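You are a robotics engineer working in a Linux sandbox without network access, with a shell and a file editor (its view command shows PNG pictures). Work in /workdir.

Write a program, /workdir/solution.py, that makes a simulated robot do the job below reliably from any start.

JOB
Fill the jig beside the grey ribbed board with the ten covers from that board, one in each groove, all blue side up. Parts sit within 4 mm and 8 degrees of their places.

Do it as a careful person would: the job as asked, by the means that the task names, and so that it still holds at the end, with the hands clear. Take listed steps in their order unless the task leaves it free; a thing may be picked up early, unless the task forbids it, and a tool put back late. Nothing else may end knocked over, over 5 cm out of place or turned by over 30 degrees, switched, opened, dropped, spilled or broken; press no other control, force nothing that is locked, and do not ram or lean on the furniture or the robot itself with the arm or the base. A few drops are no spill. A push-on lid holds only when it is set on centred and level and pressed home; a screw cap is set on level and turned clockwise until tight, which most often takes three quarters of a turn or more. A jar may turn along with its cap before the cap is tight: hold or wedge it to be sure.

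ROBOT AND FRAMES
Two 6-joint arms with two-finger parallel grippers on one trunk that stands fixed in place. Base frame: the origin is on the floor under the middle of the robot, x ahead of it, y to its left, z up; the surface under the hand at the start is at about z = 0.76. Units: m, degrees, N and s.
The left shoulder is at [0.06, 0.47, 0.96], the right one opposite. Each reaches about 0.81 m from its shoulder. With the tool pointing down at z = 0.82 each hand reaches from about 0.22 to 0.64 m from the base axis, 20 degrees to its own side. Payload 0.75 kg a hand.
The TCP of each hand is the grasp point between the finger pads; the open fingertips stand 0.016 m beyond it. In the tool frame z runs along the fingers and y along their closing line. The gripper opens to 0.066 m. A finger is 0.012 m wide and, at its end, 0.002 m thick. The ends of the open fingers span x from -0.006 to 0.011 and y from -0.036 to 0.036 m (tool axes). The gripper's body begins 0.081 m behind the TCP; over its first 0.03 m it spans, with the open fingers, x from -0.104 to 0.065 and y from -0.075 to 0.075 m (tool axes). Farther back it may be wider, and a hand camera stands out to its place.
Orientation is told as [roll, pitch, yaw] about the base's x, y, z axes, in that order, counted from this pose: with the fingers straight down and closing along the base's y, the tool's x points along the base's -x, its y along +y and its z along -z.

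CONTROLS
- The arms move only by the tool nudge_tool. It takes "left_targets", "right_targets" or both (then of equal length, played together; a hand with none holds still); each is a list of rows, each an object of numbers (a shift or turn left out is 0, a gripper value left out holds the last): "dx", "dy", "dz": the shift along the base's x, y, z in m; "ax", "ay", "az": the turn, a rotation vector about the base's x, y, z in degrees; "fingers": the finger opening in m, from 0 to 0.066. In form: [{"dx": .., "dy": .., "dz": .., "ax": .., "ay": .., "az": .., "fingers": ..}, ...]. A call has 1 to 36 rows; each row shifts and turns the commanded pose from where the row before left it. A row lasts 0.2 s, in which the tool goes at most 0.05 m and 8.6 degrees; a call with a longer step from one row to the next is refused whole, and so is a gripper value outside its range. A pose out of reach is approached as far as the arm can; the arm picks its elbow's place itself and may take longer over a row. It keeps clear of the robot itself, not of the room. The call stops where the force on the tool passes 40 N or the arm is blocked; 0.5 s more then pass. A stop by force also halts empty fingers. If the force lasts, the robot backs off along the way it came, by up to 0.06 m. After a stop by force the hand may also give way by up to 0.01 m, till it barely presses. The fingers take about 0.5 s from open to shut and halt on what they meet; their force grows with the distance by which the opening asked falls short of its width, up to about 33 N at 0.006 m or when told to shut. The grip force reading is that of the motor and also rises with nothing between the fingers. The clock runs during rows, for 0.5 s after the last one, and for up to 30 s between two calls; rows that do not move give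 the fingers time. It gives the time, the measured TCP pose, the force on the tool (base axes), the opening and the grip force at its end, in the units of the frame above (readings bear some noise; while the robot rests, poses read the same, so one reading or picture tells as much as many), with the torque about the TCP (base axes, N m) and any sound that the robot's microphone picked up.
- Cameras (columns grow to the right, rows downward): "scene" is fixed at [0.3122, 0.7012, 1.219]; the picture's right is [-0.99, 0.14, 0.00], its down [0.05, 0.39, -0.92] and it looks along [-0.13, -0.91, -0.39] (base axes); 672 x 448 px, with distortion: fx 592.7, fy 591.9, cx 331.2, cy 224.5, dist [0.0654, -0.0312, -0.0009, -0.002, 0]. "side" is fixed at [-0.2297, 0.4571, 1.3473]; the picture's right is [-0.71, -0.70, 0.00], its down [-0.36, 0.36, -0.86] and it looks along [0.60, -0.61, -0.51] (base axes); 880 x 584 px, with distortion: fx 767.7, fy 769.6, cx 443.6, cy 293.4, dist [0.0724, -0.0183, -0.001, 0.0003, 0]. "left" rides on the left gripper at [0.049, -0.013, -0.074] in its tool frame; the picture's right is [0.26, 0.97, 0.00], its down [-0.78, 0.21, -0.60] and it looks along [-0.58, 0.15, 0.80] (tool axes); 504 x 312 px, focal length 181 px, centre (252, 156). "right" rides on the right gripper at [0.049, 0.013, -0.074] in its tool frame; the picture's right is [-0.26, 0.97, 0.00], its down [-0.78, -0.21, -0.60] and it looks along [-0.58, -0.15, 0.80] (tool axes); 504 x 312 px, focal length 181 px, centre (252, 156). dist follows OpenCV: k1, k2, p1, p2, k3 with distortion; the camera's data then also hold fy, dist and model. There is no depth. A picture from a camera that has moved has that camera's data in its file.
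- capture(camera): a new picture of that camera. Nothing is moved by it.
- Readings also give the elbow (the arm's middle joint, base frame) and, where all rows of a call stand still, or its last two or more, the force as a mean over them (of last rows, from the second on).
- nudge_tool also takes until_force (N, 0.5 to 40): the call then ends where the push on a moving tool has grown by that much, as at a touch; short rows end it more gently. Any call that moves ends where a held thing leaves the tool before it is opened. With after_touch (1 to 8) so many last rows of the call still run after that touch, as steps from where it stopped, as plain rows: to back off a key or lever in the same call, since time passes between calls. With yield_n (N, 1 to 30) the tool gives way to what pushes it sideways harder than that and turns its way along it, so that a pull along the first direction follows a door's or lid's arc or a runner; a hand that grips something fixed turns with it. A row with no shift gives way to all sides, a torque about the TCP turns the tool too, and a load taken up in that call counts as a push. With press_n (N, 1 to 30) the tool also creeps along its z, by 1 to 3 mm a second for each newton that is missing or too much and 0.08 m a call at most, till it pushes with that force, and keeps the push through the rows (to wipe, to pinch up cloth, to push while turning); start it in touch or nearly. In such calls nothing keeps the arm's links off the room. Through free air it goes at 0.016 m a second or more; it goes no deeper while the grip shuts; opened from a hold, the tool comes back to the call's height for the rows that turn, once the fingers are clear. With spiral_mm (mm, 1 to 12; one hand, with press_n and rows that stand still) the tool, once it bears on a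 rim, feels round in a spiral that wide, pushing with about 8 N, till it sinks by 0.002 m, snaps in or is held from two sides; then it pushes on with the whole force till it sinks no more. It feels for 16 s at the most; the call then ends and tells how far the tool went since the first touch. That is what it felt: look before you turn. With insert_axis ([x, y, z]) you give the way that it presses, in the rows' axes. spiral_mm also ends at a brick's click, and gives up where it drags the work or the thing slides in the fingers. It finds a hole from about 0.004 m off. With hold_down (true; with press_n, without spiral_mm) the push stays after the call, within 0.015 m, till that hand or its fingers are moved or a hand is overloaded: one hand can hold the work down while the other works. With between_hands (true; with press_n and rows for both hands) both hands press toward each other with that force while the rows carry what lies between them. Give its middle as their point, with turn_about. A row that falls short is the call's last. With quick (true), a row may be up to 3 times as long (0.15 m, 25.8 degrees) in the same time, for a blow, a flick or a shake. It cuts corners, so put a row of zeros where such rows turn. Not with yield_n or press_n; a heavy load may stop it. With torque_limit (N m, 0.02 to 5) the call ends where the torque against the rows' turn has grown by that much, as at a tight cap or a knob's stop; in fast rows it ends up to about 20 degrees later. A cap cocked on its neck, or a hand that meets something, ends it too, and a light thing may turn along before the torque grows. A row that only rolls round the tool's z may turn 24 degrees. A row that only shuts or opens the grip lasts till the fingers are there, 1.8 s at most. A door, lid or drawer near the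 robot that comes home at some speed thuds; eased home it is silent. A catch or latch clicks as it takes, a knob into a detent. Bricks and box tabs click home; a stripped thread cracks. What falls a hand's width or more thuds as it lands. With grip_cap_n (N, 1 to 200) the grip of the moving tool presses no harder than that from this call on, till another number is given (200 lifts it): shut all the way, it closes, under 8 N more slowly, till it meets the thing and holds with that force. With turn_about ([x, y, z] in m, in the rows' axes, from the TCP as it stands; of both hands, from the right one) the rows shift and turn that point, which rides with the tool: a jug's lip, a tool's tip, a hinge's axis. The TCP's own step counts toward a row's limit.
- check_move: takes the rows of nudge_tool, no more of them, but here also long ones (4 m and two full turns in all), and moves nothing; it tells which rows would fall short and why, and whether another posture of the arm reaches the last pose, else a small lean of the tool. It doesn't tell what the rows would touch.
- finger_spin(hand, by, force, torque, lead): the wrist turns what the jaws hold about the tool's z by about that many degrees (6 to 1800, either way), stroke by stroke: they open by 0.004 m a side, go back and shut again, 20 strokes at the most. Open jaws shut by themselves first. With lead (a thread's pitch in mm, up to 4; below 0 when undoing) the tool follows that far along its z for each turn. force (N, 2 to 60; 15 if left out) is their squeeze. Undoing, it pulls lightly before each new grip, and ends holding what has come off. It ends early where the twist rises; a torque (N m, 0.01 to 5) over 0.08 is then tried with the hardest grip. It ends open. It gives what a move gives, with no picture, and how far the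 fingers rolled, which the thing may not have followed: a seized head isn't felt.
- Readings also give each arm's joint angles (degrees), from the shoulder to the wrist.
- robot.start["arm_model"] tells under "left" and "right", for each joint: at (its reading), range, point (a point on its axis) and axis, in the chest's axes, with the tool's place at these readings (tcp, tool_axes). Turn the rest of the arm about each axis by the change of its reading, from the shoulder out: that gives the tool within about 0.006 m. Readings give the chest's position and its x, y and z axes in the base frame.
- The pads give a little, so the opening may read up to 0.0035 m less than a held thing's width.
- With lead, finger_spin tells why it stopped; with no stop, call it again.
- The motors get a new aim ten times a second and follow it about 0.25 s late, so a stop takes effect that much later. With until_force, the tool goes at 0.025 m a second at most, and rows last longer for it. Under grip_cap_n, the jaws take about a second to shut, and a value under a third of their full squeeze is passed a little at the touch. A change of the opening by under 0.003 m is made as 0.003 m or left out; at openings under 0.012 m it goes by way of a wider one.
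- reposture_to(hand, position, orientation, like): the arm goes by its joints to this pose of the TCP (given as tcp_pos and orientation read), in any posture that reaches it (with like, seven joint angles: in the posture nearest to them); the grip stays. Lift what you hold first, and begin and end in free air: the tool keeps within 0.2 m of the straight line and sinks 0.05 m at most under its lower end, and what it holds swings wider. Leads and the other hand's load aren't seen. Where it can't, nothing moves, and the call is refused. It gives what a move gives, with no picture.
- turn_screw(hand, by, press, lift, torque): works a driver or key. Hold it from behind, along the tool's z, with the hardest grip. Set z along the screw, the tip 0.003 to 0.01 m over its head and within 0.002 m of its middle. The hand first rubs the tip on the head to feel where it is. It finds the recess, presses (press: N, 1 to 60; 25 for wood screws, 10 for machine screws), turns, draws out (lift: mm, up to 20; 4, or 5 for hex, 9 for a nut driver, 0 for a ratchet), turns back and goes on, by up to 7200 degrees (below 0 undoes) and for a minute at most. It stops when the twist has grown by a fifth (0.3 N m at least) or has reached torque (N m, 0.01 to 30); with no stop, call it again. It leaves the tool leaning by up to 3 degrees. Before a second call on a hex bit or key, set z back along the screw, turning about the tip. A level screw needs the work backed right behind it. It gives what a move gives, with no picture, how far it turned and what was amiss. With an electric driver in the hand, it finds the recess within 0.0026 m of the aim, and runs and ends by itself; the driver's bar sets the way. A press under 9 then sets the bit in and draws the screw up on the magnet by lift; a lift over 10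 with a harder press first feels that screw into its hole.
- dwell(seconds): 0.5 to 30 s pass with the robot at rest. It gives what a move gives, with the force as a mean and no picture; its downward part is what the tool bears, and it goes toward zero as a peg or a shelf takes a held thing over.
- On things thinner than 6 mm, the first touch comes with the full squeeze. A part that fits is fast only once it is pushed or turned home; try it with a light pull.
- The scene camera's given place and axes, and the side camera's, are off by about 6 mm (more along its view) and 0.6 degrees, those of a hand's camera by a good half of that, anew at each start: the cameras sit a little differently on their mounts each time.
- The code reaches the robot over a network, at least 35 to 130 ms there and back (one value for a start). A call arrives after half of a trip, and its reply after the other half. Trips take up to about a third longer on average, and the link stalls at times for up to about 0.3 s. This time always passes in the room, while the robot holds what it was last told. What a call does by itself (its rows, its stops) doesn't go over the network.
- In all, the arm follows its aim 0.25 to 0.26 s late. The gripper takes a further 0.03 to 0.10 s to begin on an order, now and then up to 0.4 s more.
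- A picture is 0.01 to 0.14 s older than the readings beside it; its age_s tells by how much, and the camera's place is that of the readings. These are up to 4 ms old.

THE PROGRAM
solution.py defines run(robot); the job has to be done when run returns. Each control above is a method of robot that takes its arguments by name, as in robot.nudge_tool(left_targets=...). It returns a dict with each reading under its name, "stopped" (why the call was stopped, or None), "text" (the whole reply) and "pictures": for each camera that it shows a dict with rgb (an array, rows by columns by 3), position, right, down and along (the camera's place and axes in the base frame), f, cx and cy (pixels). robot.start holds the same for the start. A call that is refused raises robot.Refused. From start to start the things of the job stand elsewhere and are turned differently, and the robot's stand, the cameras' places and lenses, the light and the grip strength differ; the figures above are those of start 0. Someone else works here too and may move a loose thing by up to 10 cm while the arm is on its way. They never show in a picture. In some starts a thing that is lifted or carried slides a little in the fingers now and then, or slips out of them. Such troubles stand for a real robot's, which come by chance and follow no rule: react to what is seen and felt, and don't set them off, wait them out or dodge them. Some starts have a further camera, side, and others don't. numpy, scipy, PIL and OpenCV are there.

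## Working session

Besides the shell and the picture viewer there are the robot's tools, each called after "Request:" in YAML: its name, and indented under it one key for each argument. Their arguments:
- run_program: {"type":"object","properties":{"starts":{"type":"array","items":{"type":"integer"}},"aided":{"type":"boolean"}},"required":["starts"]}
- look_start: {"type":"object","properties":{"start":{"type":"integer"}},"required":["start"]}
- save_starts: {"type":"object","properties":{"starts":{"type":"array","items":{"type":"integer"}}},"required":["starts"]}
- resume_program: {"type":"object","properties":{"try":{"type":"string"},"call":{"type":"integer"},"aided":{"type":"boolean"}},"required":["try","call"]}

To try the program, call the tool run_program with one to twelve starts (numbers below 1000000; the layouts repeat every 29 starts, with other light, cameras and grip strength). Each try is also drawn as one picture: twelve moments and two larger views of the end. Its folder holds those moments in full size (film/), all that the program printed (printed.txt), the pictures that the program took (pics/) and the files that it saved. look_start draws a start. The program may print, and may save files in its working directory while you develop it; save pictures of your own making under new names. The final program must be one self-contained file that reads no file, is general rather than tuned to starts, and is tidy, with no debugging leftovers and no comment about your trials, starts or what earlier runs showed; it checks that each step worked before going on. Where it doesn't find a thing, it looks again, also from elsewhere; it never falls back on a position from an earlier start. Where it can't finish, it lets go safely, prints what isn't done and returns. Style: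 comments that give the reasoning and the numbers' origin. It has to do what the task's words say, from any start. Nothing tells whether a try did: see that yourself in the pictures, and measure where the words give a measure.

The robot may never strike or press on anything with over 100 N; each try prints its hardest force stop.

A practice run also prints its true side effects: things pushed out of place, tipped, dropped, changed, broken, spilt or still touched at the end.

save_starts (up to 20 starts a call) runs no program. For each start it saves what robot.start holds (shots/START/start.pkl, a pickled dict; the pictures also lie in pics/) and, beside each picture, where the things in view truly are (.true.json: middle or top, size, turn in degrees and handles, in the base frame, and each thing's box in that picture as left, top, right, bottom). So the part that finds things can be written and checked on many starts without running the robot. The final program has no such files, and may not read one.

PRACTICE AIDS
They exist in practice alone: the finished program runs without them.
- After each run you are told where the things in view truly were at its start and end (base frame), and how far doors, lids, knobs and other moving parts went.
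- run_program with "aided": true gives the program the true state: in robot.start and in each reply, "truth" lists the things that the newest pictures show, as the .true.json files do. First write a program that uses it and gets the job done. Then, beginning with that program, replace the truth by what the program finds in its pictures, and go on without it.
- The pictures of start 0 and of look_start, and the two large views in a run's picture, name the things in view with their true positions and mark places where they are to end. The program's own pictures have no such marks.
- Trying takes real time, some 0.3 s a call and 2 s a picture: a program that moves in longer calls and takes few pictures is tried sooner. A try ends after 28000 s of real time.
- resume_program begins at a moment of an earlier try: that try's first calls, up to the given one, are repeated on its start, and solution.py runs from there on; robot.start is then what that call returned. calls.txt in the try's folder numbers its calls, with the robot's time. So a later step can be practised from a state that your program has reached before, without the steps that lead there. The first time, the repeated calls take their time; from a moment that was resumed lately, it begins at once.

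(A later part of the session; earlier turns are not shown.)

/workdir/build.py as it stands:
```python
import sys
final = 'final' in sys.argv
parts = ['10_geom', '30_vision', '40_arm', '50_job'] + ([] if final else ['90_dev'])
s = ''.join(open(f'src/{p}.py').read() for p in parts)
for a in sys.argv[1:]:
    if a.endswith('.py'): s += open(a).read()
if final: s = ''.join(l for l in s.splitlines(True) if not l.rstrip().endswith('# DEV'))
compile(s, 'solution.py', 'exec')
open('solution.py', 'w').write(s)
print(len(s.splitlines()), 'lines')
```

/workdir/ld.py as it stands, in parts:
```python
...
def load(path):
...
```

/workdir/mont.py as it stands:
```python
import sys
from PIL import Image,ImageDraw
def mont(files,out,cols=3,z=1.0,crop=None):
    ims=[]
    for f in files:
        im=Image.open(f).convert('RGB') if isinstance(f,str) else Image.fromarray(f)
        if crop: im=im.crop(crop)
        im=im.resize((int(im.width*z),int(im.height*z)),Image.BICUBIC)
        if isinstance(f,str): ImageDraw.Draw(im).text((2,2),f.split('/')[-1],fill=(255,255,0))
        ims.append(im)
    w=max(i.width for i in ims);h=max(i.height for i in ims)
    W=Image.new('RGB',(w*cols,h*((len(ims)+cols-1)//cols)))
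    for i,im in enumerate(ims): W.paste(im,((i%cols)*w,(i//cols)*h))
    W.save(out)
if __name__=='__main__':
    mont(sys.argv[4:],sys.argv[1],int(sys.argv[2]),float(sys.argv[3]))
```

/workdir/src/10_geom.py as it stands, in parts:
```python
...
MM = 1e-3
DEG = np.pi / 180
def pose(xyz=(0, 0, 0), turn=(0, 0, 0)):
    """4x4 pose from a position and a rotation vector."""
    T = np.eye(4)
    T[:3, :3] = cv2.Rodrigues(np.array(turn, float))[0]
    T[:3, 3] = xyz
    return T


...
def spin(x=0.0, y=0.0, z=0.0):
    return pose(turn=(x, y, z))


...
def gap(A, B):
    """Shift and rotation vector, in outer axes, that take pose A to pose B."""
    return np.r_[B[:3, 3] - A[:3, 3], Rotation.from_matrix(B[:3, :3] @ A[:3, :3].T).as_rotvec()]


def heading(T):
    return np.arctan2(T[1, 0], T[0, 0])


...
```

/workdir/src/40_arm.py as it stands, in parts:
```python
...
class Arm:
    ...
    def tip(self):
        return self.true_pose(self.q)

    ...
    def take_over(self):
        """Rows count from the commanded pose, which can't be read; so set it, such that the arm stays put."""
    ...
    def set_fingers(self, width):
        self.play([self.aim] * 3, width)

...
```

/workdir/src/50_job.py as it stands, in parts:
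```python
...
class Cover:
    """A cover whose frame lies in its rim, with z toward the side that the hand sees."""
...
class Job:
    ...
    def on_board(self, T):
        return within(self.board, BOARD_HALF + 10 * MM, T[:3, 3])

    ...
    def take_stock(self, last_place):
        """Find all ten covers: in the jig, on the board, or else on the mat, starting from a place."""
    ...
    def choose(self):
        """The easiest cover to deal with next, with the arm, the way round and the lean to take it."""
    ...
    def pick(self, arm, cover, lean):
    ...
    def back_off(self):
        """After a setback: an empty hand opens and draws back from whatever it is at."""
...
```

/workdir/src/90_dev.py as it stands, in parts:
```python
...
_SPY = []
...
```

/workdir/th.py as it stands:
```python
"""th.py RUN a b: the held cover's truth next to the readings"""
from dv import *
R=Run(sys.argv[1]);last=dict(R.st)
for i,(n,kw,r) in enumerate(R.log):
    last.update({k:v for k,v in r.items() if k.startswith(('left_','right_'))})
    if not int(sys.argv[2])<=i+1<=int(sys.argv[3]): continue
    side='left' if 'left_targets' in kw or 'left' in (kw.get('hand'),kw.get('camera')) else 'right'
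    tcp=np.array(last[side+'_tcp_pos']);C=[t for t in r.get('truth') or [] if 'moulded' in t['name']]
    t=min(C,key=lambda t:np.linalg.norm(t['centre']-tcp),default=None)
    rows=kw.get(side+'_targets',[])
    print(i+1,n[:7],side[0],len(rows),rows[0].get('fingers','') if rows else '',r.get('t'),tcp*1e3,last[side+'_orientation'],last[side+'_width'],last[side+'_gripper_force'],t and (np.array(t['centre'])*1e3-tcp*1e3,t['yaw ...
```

```bash
cd /workdir && grep . runs/015_start5/printed.txt | grep -v -E "band|settle|cover (True|False)|picture" | awk -F'[][]' '$2>=8 && $2<=185' | cut -c1-150
```

```text
[8]    level 180 0.94 turn [-2.   2.8] rise -2.8 tilt [-2.   2.8] lift -2.8 doubt [2.1 1.3]
[8]   jig [ 348.  -147.8  776. ] 107.2
[8]  stock 10 0
[8] choose right True [274.4  66.5 776.1] 89 lean -5 effort 15
[10]    level 88 0.72 turn [-2.1 -0.7] rise -1.2 tilt [-4.1  2. ] lift -4.0 doubt [1.8 0.7]
[10]   board [349.8 109.7 771. ] 81.4
[10]   away [  6.1 -17.8  -4.   -2.7  -0.4   3.5]
[12]    level 83 0.66 turn [-1.2 -0.7] rise 0.7 tilt [-5.3  1.3] lift -3.3 doubt [1.  0.4]
[12]   board [348.9 108.3 771. ] 81.5
[12]   away [ 1.8  0.2  2.5 -0.8 -0.7 -0.3]
[14]   shut 0.0122 [-1.3 -0.6  0.1]
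[16]    held [ 0.8  0.   1.3 -0.2  0.6 -0.3] tip in cover [ 9.5  0.  -3.6] 32 0.97 [0.3 0.2 0.8 1.  1.6 0.4]
[16] fill right 9 0
[18]    held [ 0.6 -0.   1.3 -0.2  1.7 -0.4] tip in cover [ 9.8  0.1 -3.5] 30 0.91 [0.4 0.2 0.8 1.  1.6 0.5]
[18]    level 154 0.96 turn [2. 1.] rise 0.5 tilt [-3.3  2.4] lift -2.8 doubt [0.6 0.3]
[18]   jig [ 347.8 -153.7  776. ] 107.1
[18]   miss [ 4.9 -3.6 25.5 -0.1 -1.3  0.2] fall 6.2
[21]    held [ 0.4  0.2  1.7 -0.2  2.5 -0.4] tip in cover [10.1 -0.1 -3.7] 30 0.91 [0.4 0.2 0.8 1.  1.5 0.4]
[21]    level 100 0.96 turn [ 0.2 -0. ] rise -0.1 tilt [-3.1  2.3] lift -2.9 doubt [0.5 0.2]
[21]   jig [ 348.2 -152.8  776. ] 107.2
[21]   miss [-0.3  1.7  0.2  0.   0.6 -0.1] fall 6.5
[24]    held [ 0.4  0.3  1.6 -0.2  2.1 -0.2] tip in cover [10.  -0.2 -3.7] 31 0.91 [0.3 0.2 0.8 1.  1.5 0.4]
[24]    level 111 0.94 turn [0.2 0.1] rise -0.1 tilt [-2.9  2.5] lift -2.9 doubt [0.4 0.2]
[24]   jig [ 347.7 -153.2  776. ] 107.1
[24]   miss [ 1.6 -0.3  0.3  0.1 -0.8  0.2] fall 6.5
[27]    level 160 0.99 turn [-0.  0.] rise -0.1 tilt [-2.9  2.5] lift -3.0 doubt [0.3 0.2]
[27]   jig [ 348.3 -153.7  776. ] 107.1
[27]     seat 9 [ 1.6 -0.2 -0.  -0.   0.2 -1.1] 51 0.96
[27] choose right True [342.4  69.7 776.2] -94 lean 10 effort 17
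[30]    level 54 0.69 turn [ 0.3 -0. ] rise 2.4 tilt [-2.7  2.4] lift -0.7 doubt [0.4 0.7]
[30]   board [346.  110.1 771. ] 81.7
[30]   away [-4.6 -3.2 -1.5  0.3 -0.3 -0.6]
[33]   shut 0.0122 [ 0.2 -0.8  0.1]
[35]    held [ 1.6 -0.1  1.8 -0.2  4.1 -0. ] tip in cover [ 7.5  0.1 -3.5] 28 0.85 [0.2 0.2 1.  1.  2.4 0.5]
[35] fill right 8 1
[37]    held [ 0.2  0.2 -0.7  0.  -2.8 -0.3] tip in cover [ 7.2 -0.1 -3.2] 22 0.69 [0.2 0.2 1.  1.  2.8 0.5]
[37]    level 123 0.95 turn [0.6 0.4] rise -1.5 tilt [-2.1  2.9] lift -2.1 doubt [0.6 0.3]
[37]   jig [ 349.2 -151.8  776. ] 107.1
[37]   miss [-1.2  0.1 23.8  0.4  2.  -0.2] fall 5.9
[39]    held [-0.3  0.2  0.5 -0.1 -0.4 -0.3] tip in cover [ 7.8 -0.1 -4. ] 23 0.7 [0.2 0.2 1.  1.  2.4 0.5]
[39]    level 54 0.65 turn [0.  0.1] rise -0.2 tilt [-2.1  3. ] lift -2.3 doubt [0.4 0.3]
[39]   jig [ 353.9 -151.4  776. ] 107.1
[39]   miss [ 0.9  3.7  0.7  0.2 -2.5 -0.1] fall 6.6
[41]    held [ 0.3  0.1  1.8 -0.3  2.1 -0.5] tip in cover [ 7.4  0.1 -5.1] 27 0.87 [0.2 0.2 0.8 1.  1.8 0.5]
[41]    level 93 0.9 turn [ 0.  -0.1] rise 0.0 tilt [-2.1  2.9] lift -2.3 doubt [0.3 0.3]
[41]   jig [ 348.9 -151.3  776. ] 107.2
[41]   miss [-1.1 -3.8  0.8  0.1 -2.6 -0.3] fall 7.5
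[46]    held [-0.1  0.3  0.4 -0.1 -0.5 -0.2] tip in cover [ 7.6 -0.2 -4. ] 25 0.76 [0.2 0.2 0.9 1.  2.4 0.5]
[46]    level 76 0.85 turn [0. 0.] rise 0.0 tilt [-2.   2.9] lift -2.3 doubt [0.2 0.3]
[46]   jig [ 348.5 -150.4  776. ] 107.3
[46]   miss [-0.8 -0.   0.4 -0.1  2.5  0.1] fall 6.6
[49]    level 137 0.96 turn [-0.1  0. ] rise -0.3 tilt [-2.1  2.9] lift -2.5 doubt [0.3 0.2]
[49]   jig [ 348.5 -150.6  776. ] 107.3
[49]     seat 8 [-0.7 -0.1  0.1  0.   0.   0.1] 49 1.0
[49] choose right True [377.8  66.1 776.2] -92 lean 15 effort 23
[51]    level 59 0.7 turn [-0.1  0.1] rise 0.0 tilt [-2.3  3. ] lift -2.5 doubt [1.2 0.8]
[51]   board [344.9 108.7 771. ] 81.7
[51]   away [-7.9  0.1 -4.6 -0.8 -0.  -0. ]
[56]   shut 0.0122 [ 0.2 -1.4  0.6]
[58]    held [ 1.1  0.1  0.9 -0.1  1.3 -0.2] tip in cover [ 7.6 -0.  -3.3] 31 0.91 [0.3 0.2 0.9 1.  2.4 0.5]
[58] fill right 7 1
[60]    held [ 0.7  0.3 -0.8  0.1 -2.6 -0.2] tip in cover [ 7.8 -0.3 -2.1] 20 0.61 [0.4 0.2 0.8 1.  2.9 0.5]
[60]    level 136 0.93 turn [ 1.2 -0.1] rise 0.8 tilt [-1.1  2.8] lift -1.8 doubt [0.4 0.3]
[60]   jig [ 350.  -154.2  776. ] 106.9
[60]   miss [ 4.1 -1.  25.9 -1.   2.7  0.8] fall 5.5
[63]    held [ 1.5  0.2 -1.2  0.1 -4.2 -0.2] tip in cover [ 7.  -0.2 -1.9] 26 0.81 [0.6 0.2 0.9 1.  2.6 0.5]
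[63]    level 103 0.87 turn [ 0.3 -0.2] rise 0.9 tilt [-0.7  2.7] lift -0.9 doubt [0.2 0.2]
[63]   jig [ 351.1 -156.2  776. ] 106.7
[63]   miss [ 0.2  1.1  0.3 -0.1  1.5  0.1] fall 5.4
[66]    level 154 0.94 turn [0.1 0.2] rise -0.2 tilt [-0.7  2.8] lift -1.1 doubt [0.2 0.2]
[66]   jig [ 350.9 -155.9  776. ] 106.6
[66]     seat 7 [ 0.3 -0.2  0.1  0.  -0.   0.1] 44 0.98
[66] choose right True [414.5  58.3 776.1] -103 lean 20 effort 27
[68]    level 36 0.62 turn [-1.   0.3] rise 0.0 tilt [-1.7  3.2] lift -1.1 doubt [1.1 0.5]
[68]   board [334.7 108.9 771. ] 82.7
[68]   away [-11.4  -4.2  -2.9   7.7  -1.7  -0. ]
[70]    level 30 0.55 turn [-0.1  0.5] rise 0.5 tilt [-1.8  3.6] lift -0.6 doubt [1.  0.5]
[70]   board [333.9 109.8 771. ] 82.8
[70]   away [-0.2 -0.7 -3.7  0.1  0.4 -0.5]
[72]   shut 0.0122 [ 1.8  0.  -1.5]
[76]   shut 0.0122 [ 1.4  0.3 -1.3]
[82]   shut 0.0122 [ 1.3  0.1 -1.7]
[88]    level 222 0.95 turn [-1.9 -1. ] rise -2.3 tilt [-3.7  2.6] lift -2.9 doubt [0.4 0.4]
[88]   jig [ 348.1 -149.9  776. ] 107.5
[88]     seat 7 [-0.4 -0.2  0.1 -0.  -0.1 -0.6] 58 1.0
[88]     seat 8 [-1.6  0.1  0.  -0.1 -0.1 -0.7] 53 0.91
[88]     seat 9 [ 1.6 -0.1  0.  -0.  -0.  -1.2] 58 1.0
[88]  filled [0 0 0 0 0 0 0 1 1 1]
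[91]    level 186 0.91 turn [-0. -0.] rise -0.1 tilt [-0.2  2.3] lift 1.2 doubt [1.2 0.3]
[91]   board [354.6  90.5 771. ] 84.2
[91]  stock 7 3
[91] choose right True [281.3 135.5 776. ] 87 lean -25 effort 32
[95]    level 55 0.66 turn [-1.  -0.7] rise -1.9 tilt [-4.7  2. ] lift -4.7 doubt [0.8 0.5]
[95]   board [343.4 105.8 771. ] 79.3
[95]   away [  6.3 -19.3  -4.5  -1.8  -0.6   3.7]
[97]    level 48 0.54 turn [-0.2  0.2] rise -0.8 tilt [-4.9  2.2] lift -5.5 doubt [0.7 0.4]
[97]   board [340.9 104.5 771. ] 78.9
[97]   away [ 2.5  0.  -3.8 -0.5  0.3 -0.4]
[103]   shut 0.0122 [-1.2 -1.  -0.7]
[110]   shut 0.0122 [0.4 0.  0.9]
[112]    held [ 1.2 -0.8  0.9  0.3 -0.8  0.9] tip in cover [ 7.8  0.7 -3.7] 21 0.68 [0.7 0.2 0.7 1.  0.8 0.5]
[112] fill right 6 0
[114]    held [ 0.8 -0.8  1.3  0.1 -0.2  0.8] tip in cover [ 8.3  0.7 -3.9] 14 0.47 [0.8 0.3 0.7 1.  0.8 0.5]
[114]    level 112 0.72 turn [ 0.6 -0.7] rise 3.3 tilt [-4.3  1.5] lift -2.2 doubt [0.2 0.2]
[114]   jig [ 350.3 -165.4  776. ] 105.5
[114]   miss [15.7 -3.2 31.6 -1.  -0.3  2.1] fall 8.0
[116]    held [ 0.7 -0.9  0.8  0.3 -1.4  0.8] tip in cover [ 8.2  0.8 -3.6] 19 0.59 [0.7 0.2 0.7 1.  0.8 0.5]
[118]    held [ 0.8 -0.7  0.6  0.3 -0.9  0.9] tip in cover [ 8.2  0.6 -3.4] 23 0.74 [0.7 0.2 0.7 1.  0.8 0.4]
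[118]    level 100 0.81 turn [-0.3  0.3] rise -0.7 tilt [-4.6  1.8] lift -2.8 doubt [1.1 0.7]
[118]   jig [ 357.  -163.1  776. ] 107.3
[118] fill right 6 0
[120]    held [ 0.9 -0.8  0.2  0.2 -2.1  0.7] tip in cover [ 8.1  0.7 -3.2] 20 0.62 [0.7 0.2 0.7 1.  0.8 0.5]
[120]    level 202 0.97 turn [4.4 0.1] rise 3.5 tilt [-0.2  1.9] lift 0.6 doubt [0.2 0.1]
[120]   jig [ 350.3 -159.3  776. ] 106.2
[120]   miss [-5.  -5.2 28.2 -1.  -5.4  0.7] fall 7.3
[122]    held [-0.2 -0.   2.1 -0.1  2.7  0.2] tip in cover [ 9.5  0.  -4.3] 19 0.63 [0.9 0.2 0.7 1.  1.  0.5]
[122]    level 156 0.89 turn [-0.2  0.5] rise -0.6 tilt [-0.4  2.4] lift 0.1 doubt [0.2 0.1]
[122]   jig [ 350. -157.  776.] 106.4
[122]   miss [-4.1  1.9 -0.9  0.6  4.9 -0.5] fall 8.9
[124]    held [-0.4 -0.1  1.5 -0.2 -0.4  0.1] tip in cover [ 9.5  0.1 -4.2] 20 0.69 [0.8 0.2 0.7 1.  0.9 0.5]
[124]    level 167 0.9 turn [ 0.2 -0.4] rise 0.4 tilt [-0.2  2. ] lift 0.5 doubt [0.1 0.1]
[124]   jig [ 349.4 -159.6  776. ] 106.1
[124]   miss [ 2.  -1.7 -0.2 -0.5 -2.9  0.4] fall 8.5
[126]    held [-0.7 -0.1  1.4 -0.2  0.4  0.2] tip in cover [ 9.8  0.  -4. ] 18 0.62 [0.8 0.2 0.8 1.  1.3 0.5]
[126]    level 166 0.94 turn [-0.   0.2] rise -0.1 tilt [-0.2  2.2] lift 0.3 doubt [0.1 0.1]
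[126]   jig [ 349.5 -158.   776. ] 106.4
[126]   miss [-0.2  1.1  0.2  0.1  0.5 -0.1] fall 8.4
[129]    level 200 0.95 turn [-0.1  0.2] rise -0.4 tilt [-0.4  2.4] lift -0.0 doubt [0.1 0.1]
[129]   jig [ 349.7 -157.9  776. ] 106.2
[129]     seat 6 [-0.6 -0.6  0.  -0.1  0.2  0.1] 57 0.98
[129] choose left True [309.9 149.2 775.9] 77 lean 0 effort 42
[132]    level 81 0.84 turn [-0.4 -0.5] rise 0.3 tilt [-0.6  1.8] lift 1.5 doubt [0.8 0.5]
[132]   board [353.   88.7 771. ] 83.3
[132]   away [-8.6 18.8  1.4 -0.  -0.7 -4.4]
[134]    level 69 0.83 turn [-0.  -0.2] rise 0.0 tilt [-0.7  1.6] lift 1.5 doubt [0.4 0.3]
[134]   board [353.5  89.2 771. ] 83.4
[134]   away [-0.3 -0.2 -1.4 -0.3 -0.2  0.1]
[136]   shut 0.0122 [ 0.3 -0.6  0.7]
[138]    held [ 0.3 -0.3 -0.1 -0.   1.1  0.2] tip in cover [ 8.5  0.2 -3.1] 33 0.94 [0.3 0.2 0.8 1.  1.4 0.4]
[138] put left [280. -30. 765.]
[140]    held [ 0.5 -0.3  0.1  0.   0.5  0.2] tip in cover [ 8.3  0.3 -3.4] 34 0.97 [0.3 0.2 0.8 1.  1.3 0.4]
[140]    level 59 0.69 turn [ 0.2 -0.4] rise 0.4 tilt [-0.5  1.2] lift 1.9 doubt [0.6 0.5]
[140]   board [355.4  90.4 771. ] 84.1
[143] choose right True [280. -30. 765.] -90 lean 0 effort 6
[147]   away [  5.3 -21.9  -4.2  -0.4  -0.3   1.7]
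[149]   away [ 1.1 -1.1  1.5 -0.2  0.2  0.5]
[151]   shut 0.0122 [ 0.6 -0.2 -0.1]
[153]    held [ 0.9 -0.   1.6 -0.2  1.7 -0.1] tip in cover [ 7.6  0.  -4. ] 30 0.94 [0.3 0.2 0.8 1.  1.7 0.5]
[153] fill right 5 1
[155]    held [ 1.3  0.  -0.  -0.  -1.  -0.2] tip in cover [ 7.1 -0.  -2.7] 28 0.88 [0.2 0.2 0.8 1.  1.6 0.5]
[155]    level 164 0.91 turn [-1.6  0.6] rise -1.9 tilt [-2.  3.] lift -1.9 doubt [0.1 0.2]
[155]   jig [ 347.7 -147.1  776. ] 107.6
[155]   miss [-11.5   1.9  24.    0.9   4.2  -1.7] fall 4.8
[158]    held [ 0.6  0.1  1.2 -0.1  1.5 -0.1] tip in cover [ 7.9 -0.1 -3.6] 30 0.94 [0.3 0.2 0.8 1.  1.7 0.5]
[158]    level 151 0.93 turn [-0. -0.] rise -0.2 tilt [-2.   2.9] lift -2.1 doubt [0.1 0.2]
[158]   jig [ 347.3 -147.8  776. ] 107.5
[158]   miss [ 1.5 -0.4  0.5 -0.1 -2.6  0.1] fall 5.7
[161]    level 184 0.94 turn [0.  0.1] rise -0.1 tilt [-2.  3.] lift -2.2 doubt [0.1 0.2]
[161]   jig [ 347.5 -148.1  776. ] 107.4
[161]     seat 5 [1.2 0.  0.  0.  0.  0.6] 45 0.94
[161] choose right True [358.8 130.1 776. ] -94 lean 30 effort 38
[163]    level 94 0.73 turn [-1.4 -0.2] rise -0.6 tilt [-3.4  2.7] lift -2.8 doubt [0.5 0.7]
[163]   board [339.2 108.6 771. ] 79.5
[163]   away [  5.  -16.7  -5.2  -1.7  -0.6   3.9]
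[165]    level 85 0.71 turn [-0.1 -0.4] rise -0.6 tilt [-3.5  2.3] lift -3.4 doubt [0.4 0.5]
[165]   board [337.9 108.2 771. ] 79.9
[165]   away [ 2.6  1.9 -3.1 -0.7 -0.2 -0.3]
[168]   shut 0.0118 [ 1.5 -1.1 -0.9]
[174]   shut 0.0122 [ 0.9 -0.  -0.5]
[176]    held [ 0.9 -0.5  2.1 -0.1  2.9 -0. ] tip in cover [ 7.7  0.5 -2.2] 32 0.97 [0.7 0.2 0.9 1.  2.8 0.5]
[176] fill right 4 1
[178]    held [ 0.8 -0.3  1.2 -0.1  3.8  0.5] tip in cover [ 7.8  0.2 -1.3] 24 0.77 [0.7 0.2 1.1 1.  2.9 0.5]
[178]    level 119 0.83 turn [ 2.4 -0.7] rise 4.4 tilt [-1.1  1.6] lift 1.0 doubt [0.2 0.6]
[178]   jig [ 349.9 -158.6  776. ] 106.1
[178]   miss [10.6 -1.  30.6 -1.9 -2.9  1.9] fall 5.3
[180]    held [ 0.5 -0.2  1.2 -0.1  2.  -0.1] tip in cover [ 8.   0.2 -1.5] 27 0.84 [0.7 0.2 1.1 1.  2.9 0.5]
[180]    level 166 0.92 turn [1.7 0.2] rise 0.5 tilt [0.6 1.8] lift 1.5 doubt [0.1 0.2]
[180]   jig [ 350.6 -157.1  776. ] 106.4
[180]   miss [-1.4  0.9 -0.3 -0.2  0.2 -0.9] fall 5.7
[183]    level 182 0.94 turn [-0.1  0.1] rise -0.4 tilt [0.6 1.9] lift 1.0 doubt [0.1 0.2]
[183]   jig [ 350.8 -156.7  776. ] 106.3
[183]     seat 4 [-2.3  0.3  0.   0.  -0.   0.3] 42 1.0
[183] choose left True [419.8 131.5 776. ] 74 lean 0 effort 45
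```

```bash
cd /workdir && cat > g3.py <<'EOF'
from dv import *
import glob
D={}
for f in glob.glob('g1_*.pkl'): D.update(pickle.load(open(f,'rb')))
def feats(e,kind):
    R=e['read'][:3,:3];Z=np.zeros((3,3));J=e['J']
    F={'J':J*2*DEG,'T':np.block([[R*4*MM,Z],[Z,R*2*DEG]]),'B':np.diag([5*MM]*3+[2*DEG]*3),'Q':J*(e['q']-e['q0'])*2*DEG,
       'S':np.c_[J*np.sin(e['q']),J*np.cos(e['q'])]*1.5*DEG}
    return np.hstack([F[k] for k in kind])
for n in sorted(D):
  for side in ('left','right'):
    d=[e for e in D[n] if e['side']==side]
    if len(d)<13: continue
    for e in d: e['q0']=np.mean([x['q'] for x in d],0)
    E=np.array([gap(e['read'],e['true']) for e in d])
    sd=np.array([np.hypot(e['doubt'],[.7*MM,.7*MM,.3*MM,.15*DEG,.15*DEG,.4*DEG]) for e in d])
    print(n,side,len(d))
    for kind in ('B','J','JT','JQ','JS','JTB'):
        J=np.array([feats(e,kind) for e in d]);m=J.shape[2]
        A=np.vstack([(J/sd[:,:,None]).reshape(-1,m),np.eye(m)]);b=np.r_[(E/sd).ravel(),np.zeros(m)]
        x=np.linalg.lstsq(A,b,rcond=None)[0];res=E-J@x
        print('   %4s'%kind,'res',np.sqrt((res**2).mean(0))/U,'chi2 %.2f'%((res/sd)**2).mean(), x[:12] if kind in('JT','JQ') else '')
EOF
python3 g3.py
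```

```text
015_start1 right 36
      B res [0.44 0.8  0.37 0.28 0.34 0.21] chi2 0.49 
      J res [0.48 0.46 0.35 0.27 0.32 0.13] chi2 0.34 
     JT res [0.53 0.36 0.35 0.21 0.23 0.11] chi2 0.23 [-0.14  0.02  0.02  0.3   0.08 -0.06  0.07  0.03 -0.06 -0.03  0.14 -0.06]
     JQ res [0.42 0.41 0.3  0.27 0.33 0.1 ] chi2 0.29 [-0.14 -0.03  0.08  0.27  0.02 -0.1   0.04  0.   -0.06  0.13 -0.2  -0.03]
     JS res [0.41 0.36 0.31 0.26 0.32 0.07] chi2 0.26 
    JTB res [0.39 0.26 0.34 0.18 0.23 0.12] chi2 0.17 
015_start2 right 37
      B res [2.2  1.34 1.02 0.48 0.75 0.5 ] chi2 3.59 
      J res [0.94 0.9  0.81 0.29 0.34 0.08] chi2 0.90 
     JT res [0.94 0.97 0.69 0.25 0.34 0.07] chi2 0.83 [-0.79  0.01  0.16  1.88  0.09 -0.52  0.05 -0.03 -0.47  0.03  0.07 -0.52]
     JQ res [0.47 0.71 0.51 0.33 0.34 0.1 ] chi2 0.53 [-0.77 -0.15  0.26  1.81  0.15 -0.99  0.14 -0.23 -0.41 -0.35 -0.28  0.01]
     JS res [0.42 0.62 0.47 0.33 0.34 0.09] chi2 0.48 
    JTB res [0.47 0.33 0.57 0.25 0.32 0.06] chi2 0.36 
015_start4 left 13
      B res [1.15 1.72 0.64 0.41 0.7  0.26] chi2 1.48 
      J res [0.45 0.7  0.78 0.17 0.43 0.16] chi2 0.58 
     JT res [0.41 0.47 0.76 0.08 0.43 0.14] chi2 0.48 [ 0.52 -0.08  0.18 -0.95 -1.37 -1.39  0.09  1.11  0.35  0.07  0.16  1.36]
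     JQ res [0.4  0.62 0.81 0.15 0.43 0.11] chi2 0.54 [ 0.75 -0.28  0.66 -0.95 -1.8  -2.58 -0.08  0.11  0.11  0.13  0.3   0.25]
     JS res [0.4  0.64 0.79 0.14 0.43 0.11] chi2 0.54 
    JTB res [0.4  0.42 0.71 0.08 0.42 0.14] chi2 0.44 
015_start4 right 19
      B res [2.36 3.51 1.29 0.56 0.39 0.67] chi2 2.00 
      J res [2.08 2.38 0.98 0.76 0.28 0.26] chi2 0.77 
     JT res [1.84 2.18 1.   0.6  0.26 0.26] chi2 0.66 [-0.89 -0.37  0.33  2.37  0.    0.82 -0.26  0.02  0.42  0.08  0.16  0.82]
     JQ res [2.16 2.08 0.69 0.8  0.36 0.23] chi2 0.64 [-0.94 -0.4   0.54  2.43 -0.21  1.58 -0.25  0.09 -0.2   0.72 -0.14 -0.04]
     JS res [2.06 2.05 0.56 0.8  0.37 0.23] chi2 0.60 
    JTB res [1.41 2.33 0.7  0.58 0.31 0.24] chi2 0.48 
015_start5 right 41
      B res [1.94 4.05 1.59 1.53 0.79 0.62] chi2 11.57 
      J res [0.65 1.54 1.33 0.86 0.71 0.5 ] chi2 3.67 
     JT res [0.66 1.6  1.39 0.65 0.56 0.48] chi2 2.65 [-0.77  0.59 -0.88  0.15  2.18 -1.02  0.14  0.03 -0.11 -0.04  0.37 -1.02]
     JQ res [0.56 1.5  0.94 0.86 0.58 0.54] chi2 2.84 [-0.81  0.61 -0.94  0.19  2.27 -2.08  0.05 -0.44 -0.17 -0.6  -0.44 -0.1 ]
     JS res [0.55 1.47 0.95 0.86 0.59 0.56] chi2 2.85 
    JTB res [0.33 0.96 1.   0.59 0.53 0.38] chi2 1.53 
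015_start6 left 16
      B res [2.   1.26 1.05 0.41 0.39 0.56] chi2 3.18 
      J res [0.85 0.84 0.32 0.5  0.34 0.15] chi2 1.14 
     JT res [0.63 0.78 0.34 0.27 0.28 0.13] chi2 0.56 [ 0.69  0.16 -0.36 -2.04  0.14  0.59  0.06 -0.01  0.47 -0.07  0.26 -0.59]
     JQ res [0.32 0.55 0.35 0.51 0.3  0.26] chi2 0.91 [ 0.68  0.37 -0.58 -1.98  0.24  1.1  -0.21  0.22  0.21 -0.33  0.05  0.03]
     JS res [0.35 0.55 0.36 0.5  0.3  0.25] chi2 0.88 
    JTB res [0.32 0.22 0.28 0.21 0.2  0.11] chi2 0.21 
015_start6 right 41
      B res [1.51 0.62 1.02 0.46 0.38 0.26] chi2 1.75 
      J res [0.4  0.51 0.22 0.35 0.32 0.1 ] chi2 0.26 
     JT res [0.3  0.48 0.23 0.33 0.3  0.08] chi2 0.22 [-0.37 -0.05  0.14  1.13 -0.19  0.53 -0.13 -0.11 -0.03  0.04  0.07  0.53]
     JQ res [0.36 0.5  0.21 0.35 0.33 0.07] chi2 0.25 [-0.42 -0.09  0.2   1.19 -0.18  0.99 -0.05 -0.02 -0.05 -0.12 -0.    0.02]
     JS res [0.35 0.49 0.2  0.35 0.33 0.07] chi2 0.25 
    JTB res [0.25 0.43 0.23 0.33 0.29 0.06] chi2 0.20 
015_start7 left 15
      B res [2.12 2.28 0.88 0.59 0.66 0.41] chi2 2.70 
      J res [1.23 1.61 0.6  0.32 0.29 0.13] chi2 1.26 
     JT res [0.6  1.08 0.67 0.39 0.23 0.14] chi2 0.60 [-0.71  0.6  -1.03  0.33  2.04  0.07 -0.56  0.31 -0.25 -0.22 -0.11 -0.08]
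     JQ res [1.13 1.19 0.51 0.29 0.27 0.19] chi2 0.89 [-0.74  0.51 -0.97  0.48  2.23  0.07  0.15  0.22  0.24 -0.76 -0.11  0.04]
     JS res [1.14 1.08 0.48 0.29 0.28 0.17] chi2 0.84 
    JTB res [0.33 0.19 0.53 0.27 0.19 0.09] chi2 0.19 
015_start7 right 45
      B res [1.08 0.51 0.52 0.22 0.38 0.1 ] chi2 0.65 
      J res [0.86 0.5  0.33 0.2  0.36 0.08] chi2 0.35 
     JT res [0.82 0.52 0.34 0.21 0.3  0.07] chi2 0.30 [-0.06  0.1  -0.14 -0.3   0.35  0.17 -0.03 -0.03 -0.06  0.07  0.05  0.17]
     JQ res [0.79 0.41 0.3  0.19 0.34 0.1 ] chi2 0.28 [-0.04  0.06 -0.08 -0.31  0.29  0.37 -0.21 -0.04 -0.06  0.08  0.03  0.01]
     JS res [0.78 0.4  0.27 0.19 0.34 0.1 ] chi2 0.26 
    JTB res [0.8  0.44 0.29 0.21 0.3  0.07] chi2 0.26 
```

```bash
cd /workdir && cat > x3.py <<'EOF'

def work(self):
    for arm in self.arms: arm.take_over()
    self.take_stock(np.array([.33,0]))
    spy=_SPY[0]
    def true(arm):
        tr=next(r['truth'] for n,k,r in spy.log[::-1] if r.get('truth'))
        return [t for t in tr if 'moulded' in t['name']]
    styles={'A':[.0155],'B':[.014,.017],'C':[.0125,.0155]}
    for trial in range(24):
        try:
            self.loose=[c for c in self.loose if c.blue and self.on_board(c.pose)]
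            arm,cover,lean=self.choose()
            self.pick(arm,cover,lean)
            here=arm.tip@arm.held.pose
            t0=max(true(arm),key=lambda t:t['centre'][2]);s='ABC'[trial%3]
            arm.held=None;ws=[]
            for w in styles[s]:
                arm.set_fingers(w);ws.append((arm.width,min(true(arm),key=lambda t:np.linalg.norm(np.subtract(t['centre'],t0['centre'])))['centre'][2]))
            t1=min(true(arm),key=lambda t:np.linalg.norm(np.subtract(t['centre'],t0['centre'])[:2]))
            d=spin(z=-t0['yaw']*DEG)[:3,:3]@np.subtract(t1['centre'],t0['centre'])/MM
            print('DROP',s,arm.side,round(lean/DEG),d,'yaw',t1['yaw']-t0['yaw'],'tilt',t0['tilt'],t1['tilt'],ws)
            if t1['tilt']<5 and trial%4!=3: self.loose.append(Cover(pose((*here[:2,3],.776),(0,0,heading(here))),True))
        except Setback as e:
            print(e);self.back_off();self.take_stock(np.array([.33,0]))
Job.work=work
EOF
python3 build.py x3.py
```

```text
1296 lines
```

Request:
run_program:
  starts: [2,6]
  aided: true

```text
start 2: the program ran to its end; ended at 1036 s after 407 calls; force stops 0; side effects: cr cover1 on the floor; picture: runs/017_start2/film.png
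truly, at the start (base frame, m): grooved jig number eight middle [0.38, -0.122, 0.768], turned 61.0 degrees; moulded cover middle [0.258, 0.105, 0.773], turned -95.0 degrees; moulded cover middle [0.246, 0.031, 0.773], turned -94.0 degrees; moulded cover middle [0.296, 0.099, 0.773], turned -101.0 degrees; moulded cover middle [0.285, 0.024, 0.773], turned -97.0 degrees; moulded cover middle [0.335, 0.095, 0.773], turned -97.0 degrees; moulded cover middle [0.323, 0.017, 0.773], turned -94.0 degrees; moulded cover middle [0.374, 0.089, 0.773], turned -100.0 degrees; moulded cover middle [0.362, 0.011, 0.773], turned -92.0 degrees; moulded cover middle [0.412, 0.081, 0.773], turned -105.0 degrees; moulded cover middle [0.4, 0.005, 0.773], turned -104.0 degrees; ribbed board middle [0.329, 0.056, 0.765], turned -99.0 degrees; hand roller middle [0.51, 0.062, 0.772], turned -90.0 degrees; press lever middle [0.609, -0.22, 1.078], turned to -0.0 degrees (shut 0.0, open 80.0); roller wheel middle [0.51, 0.0, 0.775], turned to 0.4 degrees (shut 0.0, open 360.0); plastic cover middle [0.498, 0.28, 0.776], turned -90.0 degrees
truly, at the end (base frame, m): grooved jig number eight middle [0.38, -0.122, 0.768], turned 61.0 degrees; moulded cover middle [0.258, 0.105, 0.773], turned -95.0 degrees; moulded cover middle [0.296, -0.064, 0.002], turned 172.0 degrees; moulded cover middle [0.296, 0.099, 0.773], turned -101.0 degrees; moulded cover middle [0.285, 0.024, 0.773], turned -97.0 degrees; moulded cover middle [0.335, 0.095, 0.773], turned -97.0 degrees; moulded cover middle [0.321, 0.008, 0.773], turned -97.0 degrees; moulded cover middle [0.374, 0.089, 0.773], turned -100.0 degrees; moulded cover middle [0.354, 0.011, 0.773], turned -98.0 degrees; moulded cover middle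 [0.412, 0.081, 0.773], turned -105.0 degrees; moulded cover middle [0.4, 0.003, 0.773], turned -116.0 degrees; plastic cover middle [0.498, 0.28, 0.776], turned -90.0 degrees; plastic cover middle [0.513, 0.281, 0.776], turned -90.0 degrees; plastic cover middle [0.528, 0.28, 0.776], turned -90.0 degrees; plastic cover middle [0.543, 0.28, 0.776], turned -90.0 degrees; hand roller middle [0.51, 0.062, 0.772], turned -90.0 degrees
truly, parts that move: press lever turns from 0 (shut) to 80 (open) degrees: -0 at the start, -0 to -0 on the way, -0 at the end; roller wheel turns from 0 (shut) to 360 (open) degrees: 0.4 at the start, 0.4 to 0.4 on the way, 0.4 at the end; clear key slides from 0 (shut) to 2 (open) mm: -0 at the start, -0 to -0 on the way, -0 at the end; plus-one key slides from 0 (shut) to 2 (open) mm: -0 at the start, -0 to -0 on the way, -0 at the end; press ram slides from 0 (shut) to 28 (open) mm: 0 at the start, 0 to 0 on the way, 0 at the end

start 6: the program ran to its end; ended at 380 s after 192 calls; force stops 0; side effects: none; picture: runs/017_start6/film.png
truly, at the start (base frame, m): grooved jig number eight middle [0.315, -0.113, 0.768], turned -51.0 degrees; moulded cover middle [0.293, 0.115, 0.773], turned -86.0 degrees; moulded cover middle [0.293, 0.041, 0.773], turned -85.0 degrees; moulded cover middle [0.332, 0.116, 0.773], turned -91.0 degrees; moulded cover middle [0.332, 0.04, 0.773], turned -88.0 degrees; moulded cover middle [0.37, 0.119, 0.773], turned -88.0 degrees; moulded cover middle [0.372, 0.039, 0.773], turned -84.0 degrees; moulded cover middle [0.409, 0.119, 0.773], turned -90.0 degrees; moulded cover middle [0.41, 0.04, 0.773], turned -83.0 degrees; moulded cover middle [0.449, 0.117, 0.773], turned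 -95.0 degrees; moulded cover middle [0.45, 0.04, 0.773], turned -94.0 degrees; ribbed board middle [0.371, 0.079, 0.765], turned -89.0 degrees; press lever middle [0.609, -0.22, 1.078], turned to -0.0 degrees (shut 0.0, open 80.0); hand roller middle [0.51, 0.063, 0.772], turned -90.0 degrees; roller wheel middle [0.51, 0.0, 0.775], turned to 0.4 degrees (shut 0.0, open 360.0); plastic cover middle [0.498, 0.28, 0.776], turned -90.0 degrees
truly, at the end (base frame, m): grooved jig number eight middle [0.315, -0.113, 0.768], turned -51.0 degrees; moulded cover middle [0.258, 0.125, 0.765], turned -22.0 degrees; moulded cover middle [0.305, 0.034, 0.773], turned -113.0 degrees; moulded cover middle [0.327, 0.119, 0.773], turned -87.0 degrees; moulded cover middle [0.334, 0.04, 0.773], turned -90.0 degrees; moulded cover middle [0.344, 0.123, 0.773], turned -82.0 degrees; moulded cover middle [0.369, 0.035, 0.773], turned -98.0 degrees; moulded cover middle [0.41, 0.119, 0.773], turned -90.0 degrees; moulded cover middle [0.402, 0.042, 0.773], turned -117.0 degrees; moulded cover middle [0.445, 0.122, 0.773], turned -100.0 degrees; moulded cover middle [0.431, 0.046, 0.773], turned -132.0 degrees; roller wheel middle [0.51, 0.0, 0.775], turned to 0.4 degrees (shut 0.0, open 360.0); hand roller middle [0.51, 0.063, 0.772], turned -90.0 degrees; ribbed board middle [0.371, 0.079, 0.765], turned -89.0 degrees; clear key middle [0.61, 0.078, 0.786], slid to -0.0 (shut 0.0, open 0.002); plus-one key middle [0.61, 0.117, 0.786], slid to -0.0 (shut 0.0, open 0.002)
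truly, parts that move: press lever turns from 0 (shut) to 80 (open) degrees: -0 at the start, -0 to -0 on the way, -0 at the end; roller wheel turns from 0 (shut) to 360 (open) degrees: 0.4 at the start, 0.4 to 0.4 on the way, 0.4 at the end; press ram slides from 0 (shut) to 28 (open) mm: 0 at the start, 0 to 0 on the way, 0 at the end; clear key slides from 0 (shut) to 2 (open) mm: -0 at the start, -0 to -0 on the way, -0 at the end; plus-one key slides from 0 (shut) to 2 (open) mm: -0 at the start, -0 to -0 on the way, -0 at the end
```

```bash
cd /workdir && for s in 2 6; do grep -E "DROP|Trace|Error" runs/017_start$s/printed.txt | sort -s -k2,2; done
```

```text
DROP A right 0 [  0.   0. -19.] yaw -1.0 tilt 3 0 [(0.0158, 0.773)]
DROP A right 0 [ -0.1   1.  -21. ] yaw -1.0 tilt 3 0 [(0.0158, 0.773)]
DROP A right 0 [  0.  -1. -20.] yaw 1.0 tilt 2 0 [(0.0158, 0.773)]
DROP A right 0 [ -1.  -1. -21.] yaw -8.0 tilt 5 0 [(0.0158, 0.773)]
DROP A right 10 [ -0.2   1.  -23. ] yaw -12.0 tilt 4 0 [(0.0158, 0.773)]
DROP B right 0 [  0.   0. -21.] yaw 0.0 tilt 1 0 [(0.0139, 0.773), (0.017, 0.773)]
DROP B right 0 [ -0.7  -4.1 -20. ] yaw 0.0 tilt 3 0 [(0.0139, 0.773), (0.017, 0.773)]
DROP B right 0 [ -3.9  49.9 -22. ] yaw -6.0 tilt 5 180 [(0.0139, 0.773), (0.017, 0.773)]
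DROP B right 0 [ -1.4  -3.3 -21. ] yaw -1.0 tilt 4 0 [(0.0147, 0.773), (0.0178, 0.773)]
DROP C right 0 [ -0.1   1.  -20. ] yaw -1.0 tilt 2 0 [(0.013, 0.773), (0.0158, 0.773)]
DROP C right 0 [  0.3  -4.  -18. ] yaw 2.0 tilt 2 0 [(0.013, 0.773), (0.0158, 0.773)]
DROP C right 5 [  0.   0. -19.] yaw 2.0 tilt 2 0 [(0.0128, 0.773), (0.0158, 0.773)]
DROP C right -5 [  0.   0. -19.] yaw 3.0 tilt 4 0 [(0.013, 0.773), (0.0158, 0.773)]
DROP C right 0 [  1.    0.1 -18. ] yaw 0.0 tilt 4 0 [(0.0128, 0.773), (0.0158, 0.773)]
Traceback (most recent call last):
DROP A right 0 [ -0.9   1.1 -19. ] yaw -3.0 tilt 5 0 [(0.016, 0.773)]
DROP A right -5 [  2.6   8.1 -21. ] yaw 4.0 tilt 3 0 [(0.0149, 0.773)]
DROP A right 15 [  1.    0.2 -21. ] yaw 4.0 tilt 3 0 [(0.016, 0.773)]
DROP A left -20 [ -7.2 -31.6 -32. ] yaw 64.0 tilt 4 174 [(0.016, 0.765)]
DROP A left -20 [ -0.  -1. -23.] yaw 3.0 tilt 5 0 [(0.016, 0.773)]
DROP A left -20 [  0.   0. -21.] yaw -1.0 tilt 2 0 [(0.0151, 0.773)]
DROP A left -20 [ -0.6   1.9 -19. ] yaw -1.0 tilt 6 0 [(0.0149, 0.773)]
DROP B right 0 [ -2.8   3.2 -20. ] yaw -30.0 tilt 8 0 [(0.0139, 0.773), (0.0168, 0.773)]
DROP B right 15 [ -2.7   2.4 -20. ] yaw -22.0 tilt 6 0 [(0.0139, 0.773), (0.0168, 0.773)]
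DROP B right 10 [  0.   0. -19.] yaw 0.0 tilt 7 0 [(0.0139, 0.773), (0.0168, 0.773)]
DROP B left -20 [  0.   0. -24.] yaw 0.0 tilt 7 0 [(0.0139, 0.773), (0.0168, 0.773)]
DROP B left -20 [ -1.9 -21.9 -24. ] yaw 3.0 tilt 6 180 [(0.0139, 0.773), (0.0168, 0.773)]
DROP B left -20 [  0.   0. -22.] yaw -1.0 tilt 4 0 [(0.0139, 0.773), (0.0168, 0.773)]
DROP B right -20 [ -0.3   0.9 -19. ] yaw -8.0 tilt 3 0 [(0.0139, 0.773), (0.0168, 0.773)]
DROP C right 10 [  0.   0. -19.] yaw 1.0 tilt 1 0 [(0.013, 0.773), (0.016, 0.773)]
DROP C left -20 [  1.   -0.1 -23. ] yaw -1.0 tilt 2 0 [(0.0122, 0.773), (0.0151, 0.773)]
DROP C left -20 [ -1.  -0. -24.] yaw 0.0 tilt 0 0 [(0.0122, 0.773), (0.0151, 0.773)]
DROP C left -20 [  0.1  -1.  -21. ] yaw -3.0 tilt 2 0 [(0.0122, 0.773), (0.0151, 0.773)]
DROP C left -20 [  1.5  -4.2 -20. ] yaw -25.0 tilt 6 0 [(0.0126, 0.773), (0.0158, 0.773)]
DROP C left -20 [ -2.6 -16.3 -21. ] yaw -37.0 tilt 7 180 [(0.0128, 0.773), (0.016, 0.773)]
ValueError: min() iterable argument is empty
```

```bash
cd /workdir && grep . runs/015_start5/printed.txt | grep -v -E "band|picture" | awk -F'[][]' '($2>=68 && $2<=85) || ($2>=222 && $2<=231)' | cut -c1-150; python3 th.py 015_start5 71 84 | cut -c1-130;python3 th.py 015_start5 226 231 | cut -c1-130; echo;  grep . runs/015_start4/printed.txt | grep -v -E "band|picture" | awk -F'[][]' '($2>=197 && $2<=205)' | cut -c1-150; python3 th.py 015_start4 202 206 | cut -c1-130
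```

```text
[68]    level 36 0.62 turn [-1.   0.3] rise 0.0 tilt [-1.7  3.2] lift -1.1 doubt [1.1 0.5]
[68]   board [334.7 108.9 771. ] 82.7
[68]     cover True [425.1  61.6 774.1] -103 43 0.88
[68]   away [-11.4  -4.2  -2.9   7.7  -1.7  -0. ]
[70]    level 30 0.55 turn [-0.1  0.5] rise 0.5 tilt [-1.8  3.6] lift -0.6 doubt [1.  0.5]
[70]   board [333.9 109.8 771. ] 82.8
[70]     cover True [423.9  61.1 774.4] -103 47 0.81
[70]   away [-0.2 -0.7 -3.7  0.1  0.4 -0.5]
[71]    settle 0 [ 0.7 -0.   0.4]
[72]   shut 0.0122 [ 1.8  0.  -1.5]
[74]    settle 0 [ 0.3  0.8 -1.2]
[75]    settle 1 [ 0.4  0.  -0.3]
[76]   shut 0.0122 [ 1.4  0.3 -1.3]
[78]    settle 0 [-0.   0.4  0.7]
[79]    settle 1 [ 3.   0.6 -6. ]
[80]    settle 2 [ 1.8 -0.1 -3.4]
[81]    settle 3 [ 0.4 -0.3 -0.7]
[82]   shut 0.0122 [ 1.3  0.1 -1.7]
[223]    level 108 0.86 turn [-0.7  0.3] rise 0.3 tilt [-0.8  1.6] lift 1.8 doubt [0.5 0.2]
[223]   board [353.8  88.5 771. ] 84.2
[223]     cover True [427.   42.4 776. ] 80 57 0.98
[223]   away [-1.4  1.2  0.1 -0.5  0.3  0.5]
[224]    settle 0 [-2.4  0.9  1.8]
[225]    settle 1 [-0.1 -0.9 -1.3]
[226]    settle 2 [ 0.  -0.5 -0.1]
[227]   shut 0.0118 [ 0.6 -1.3 -0.3]
71 nudge_t r 13 0.024 158.6 [419.9  46.9 789.3] [3.0, 12.6, -101.9] 0.024 0.0 (array([  9.1,  -0.9, -16.3]), -100.0, 0) 
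72 nudge_t r 3 0.0 160.0 [420.1  47.5 791.3] [3.0, 12.7, -101.9] 0.0122 21.1 (array([  7.9,  -0.5, -16.3]), -99.0, 7) 
73 nudge_t r 3 0.024 161.3 [420.2  47.5 791.2] [3.0, 12.7, -101.9] 0.024 0.1 (array([  7.8,  -0.5, -18.2]), -99.0, 0) 
74 nudge_t r 13 0.024 164.5 [420.6  46.  790.8] [3.1, 12.7, -102.0] 0.024 0.0 (array([  7.4,   1. , -17.8]), -99.0, 0) 
75 nudge_t r 13 0.024 167.7 [419.9  46.4 789.9] [2.9, 12.6, -102.1] 0.024 0.1 (array([  8.1,   0.6, -16.9]), -99.0, 0) 
76 nudge_t r 3 0.0 169.0 [420.3  47.1 791.1] [3.0, 12.8, -102.0] 0.0122 20.7 (array([  7.7,  -0.1, -16.1]), -100.0, 3) 
77 nudge_t r 3 0.024 170.4 [420.5  47.3 790.9] [3.0, 12.8, -102.0] 0.024 0.0 (array([  7.5,  -0.3, -17.9]), -99.0, 0) 
78 nudge_t r 13 0.024 173.5 [420.2  46.  788.9] [3.0, 12.6, -102.0] 0.024 0.7 (array([  7.8,   1. , -15.9]), -99.0, 0) 
79 nudge_t r 14 0.024 176.9 [420.7  47.8 796. ] [3.3, 12.9, -102.0] 0.024 0.0 (array([  7.3,  -0.8, -23. ]), -99.0, 0) 
80 nudge_t r 13 0.024 180.1 [419.9  47.2 793.3] [3.1, 12.8, -101.5] 0.024 0.1 (array([  8.1,  -0.2, -20.3]), -100.0, 0) 
81 nudge_t r 13 0.024 183.3 [419.5  46.4 790.4] [3.0, 12.8, -102.1] 0.024 0.1 (array([  8.5,   0.6, -17.4]), -100.0, 0) 
82 nudge_t r 3 0.0 184.6 [420.   47.  791.4] [3.1, 12.9, -102.1] 0.0122 20.8 (array([  8. ,   0. , -18.4]), -100.0, 0) 
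83 nudge_t r 3 0.024 186.0 [420.   47.1 791.3] [3.1, 12.9, -102.1] 0.024 0.0 (array([  8. ,  -0.1, -18.3]), -100.0, 0) 
84 nudge_t r 3 0.024 187.2 [420.   47.1 791.3] [3.1, 12.9, -102.1] 0.024 0.1 (array([  8. ,  -0.1, -18.3]), -100.0, 0) 
226 nudge_t l 13 0.024 533.9 [429.   54.  787.6] [-1.6, -0.7, 80.3] 0.024 0.0 (array([ -2. ,  -8. , -14.6]), -99.0, 0) 
227 nudge_t l 3 0.0 535.3 [429.7  53.3 787.7] [-1.8, -0.5, 80.3] 0.0118 21.5 (array([ -0.7,  -8.3, -13.7]), -99.0, 7) 
228 nudge_t l 4  537.0 [429.2  54.6 805.5] [-1.1, -1.0, 80.4] 0.0 16.2 (array([  4.8, -12.6, -32.5]), -94.0, 0) stopped in row 4 (
229 repostu l 0  537.8 [429.2  54.5 805.6] [-1.1, -1.0, 80.4] 0.0 16.3 (array([  4.8, -12.5, -32.6]), -94.0, 0) 
230 nudge_t l 3 0.0155 539.1 [429.2  54.3 805.7] [-1.1, -1.0, 80.4] 0.016 0.2 (array([  4.8, -12.3, -32.7]), -94.0, 0) 
231 nudge_t l 4  540.5 [427.8  55.1 823.4] [-0.4, -1.4, 80.5] 0.016 0.1 (array([  6.2, -13.1, -50.4]), -94.0, 0) 

[200]     cover True [362.  -22.9 766. ] -176 57 0.98
[200]   away [-3.2 -6.  -1.8  0.6  0.1 -0.8]
[201]    settle 0 [-0.2 -1.2 -1.1]
[202]    settle 1 [-0.3 -0.7 -1.8]
[203]    settle 2 [ 0.1 -1.3  0.2]
[204]   shut 0.0041 [ 0.2 -1.3  0.6]
202 nudge_t r 13 0.024 542.3 [348.7 -22.3 781.6] [3.0, 3.4, -175.9] 0.0241 0.2 (array([ 12.3,  -5.7, -19.6]), 177.0, 0) 
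203 nudge_t r 13 0.024 545.6 [349.  -21.7 779.7] [3.2, 3.2, -175.7] 0.0241 0.0 (array([ 12. ,  -6.3, -17.7]), 177.0, 0) 
204 nudge_t r 3 0.0 547.0 [349.2 -21.7 779.2] [3.1, 3.3, -175.7] 0.0041 21.2 (array([ 11.8,  -4.3, -10.2]), 177.0, 89) 
205 nudge_t r 3 0.0155 548.2 [349.4 -23.1 779.1] [3.5, 3.3, -175.6] 0.0152 0.0 (array([ 11.6,  -0.9, -14.1]), 178.0, 52) 
206 nudge_t r 4  549.6 [347.7 -25.8 798.3] [4.1, 3.0, -175.7] 0.0152 0.0 (array([ 13.3,   1.8, -36.3]), 176.0, 0) 
```

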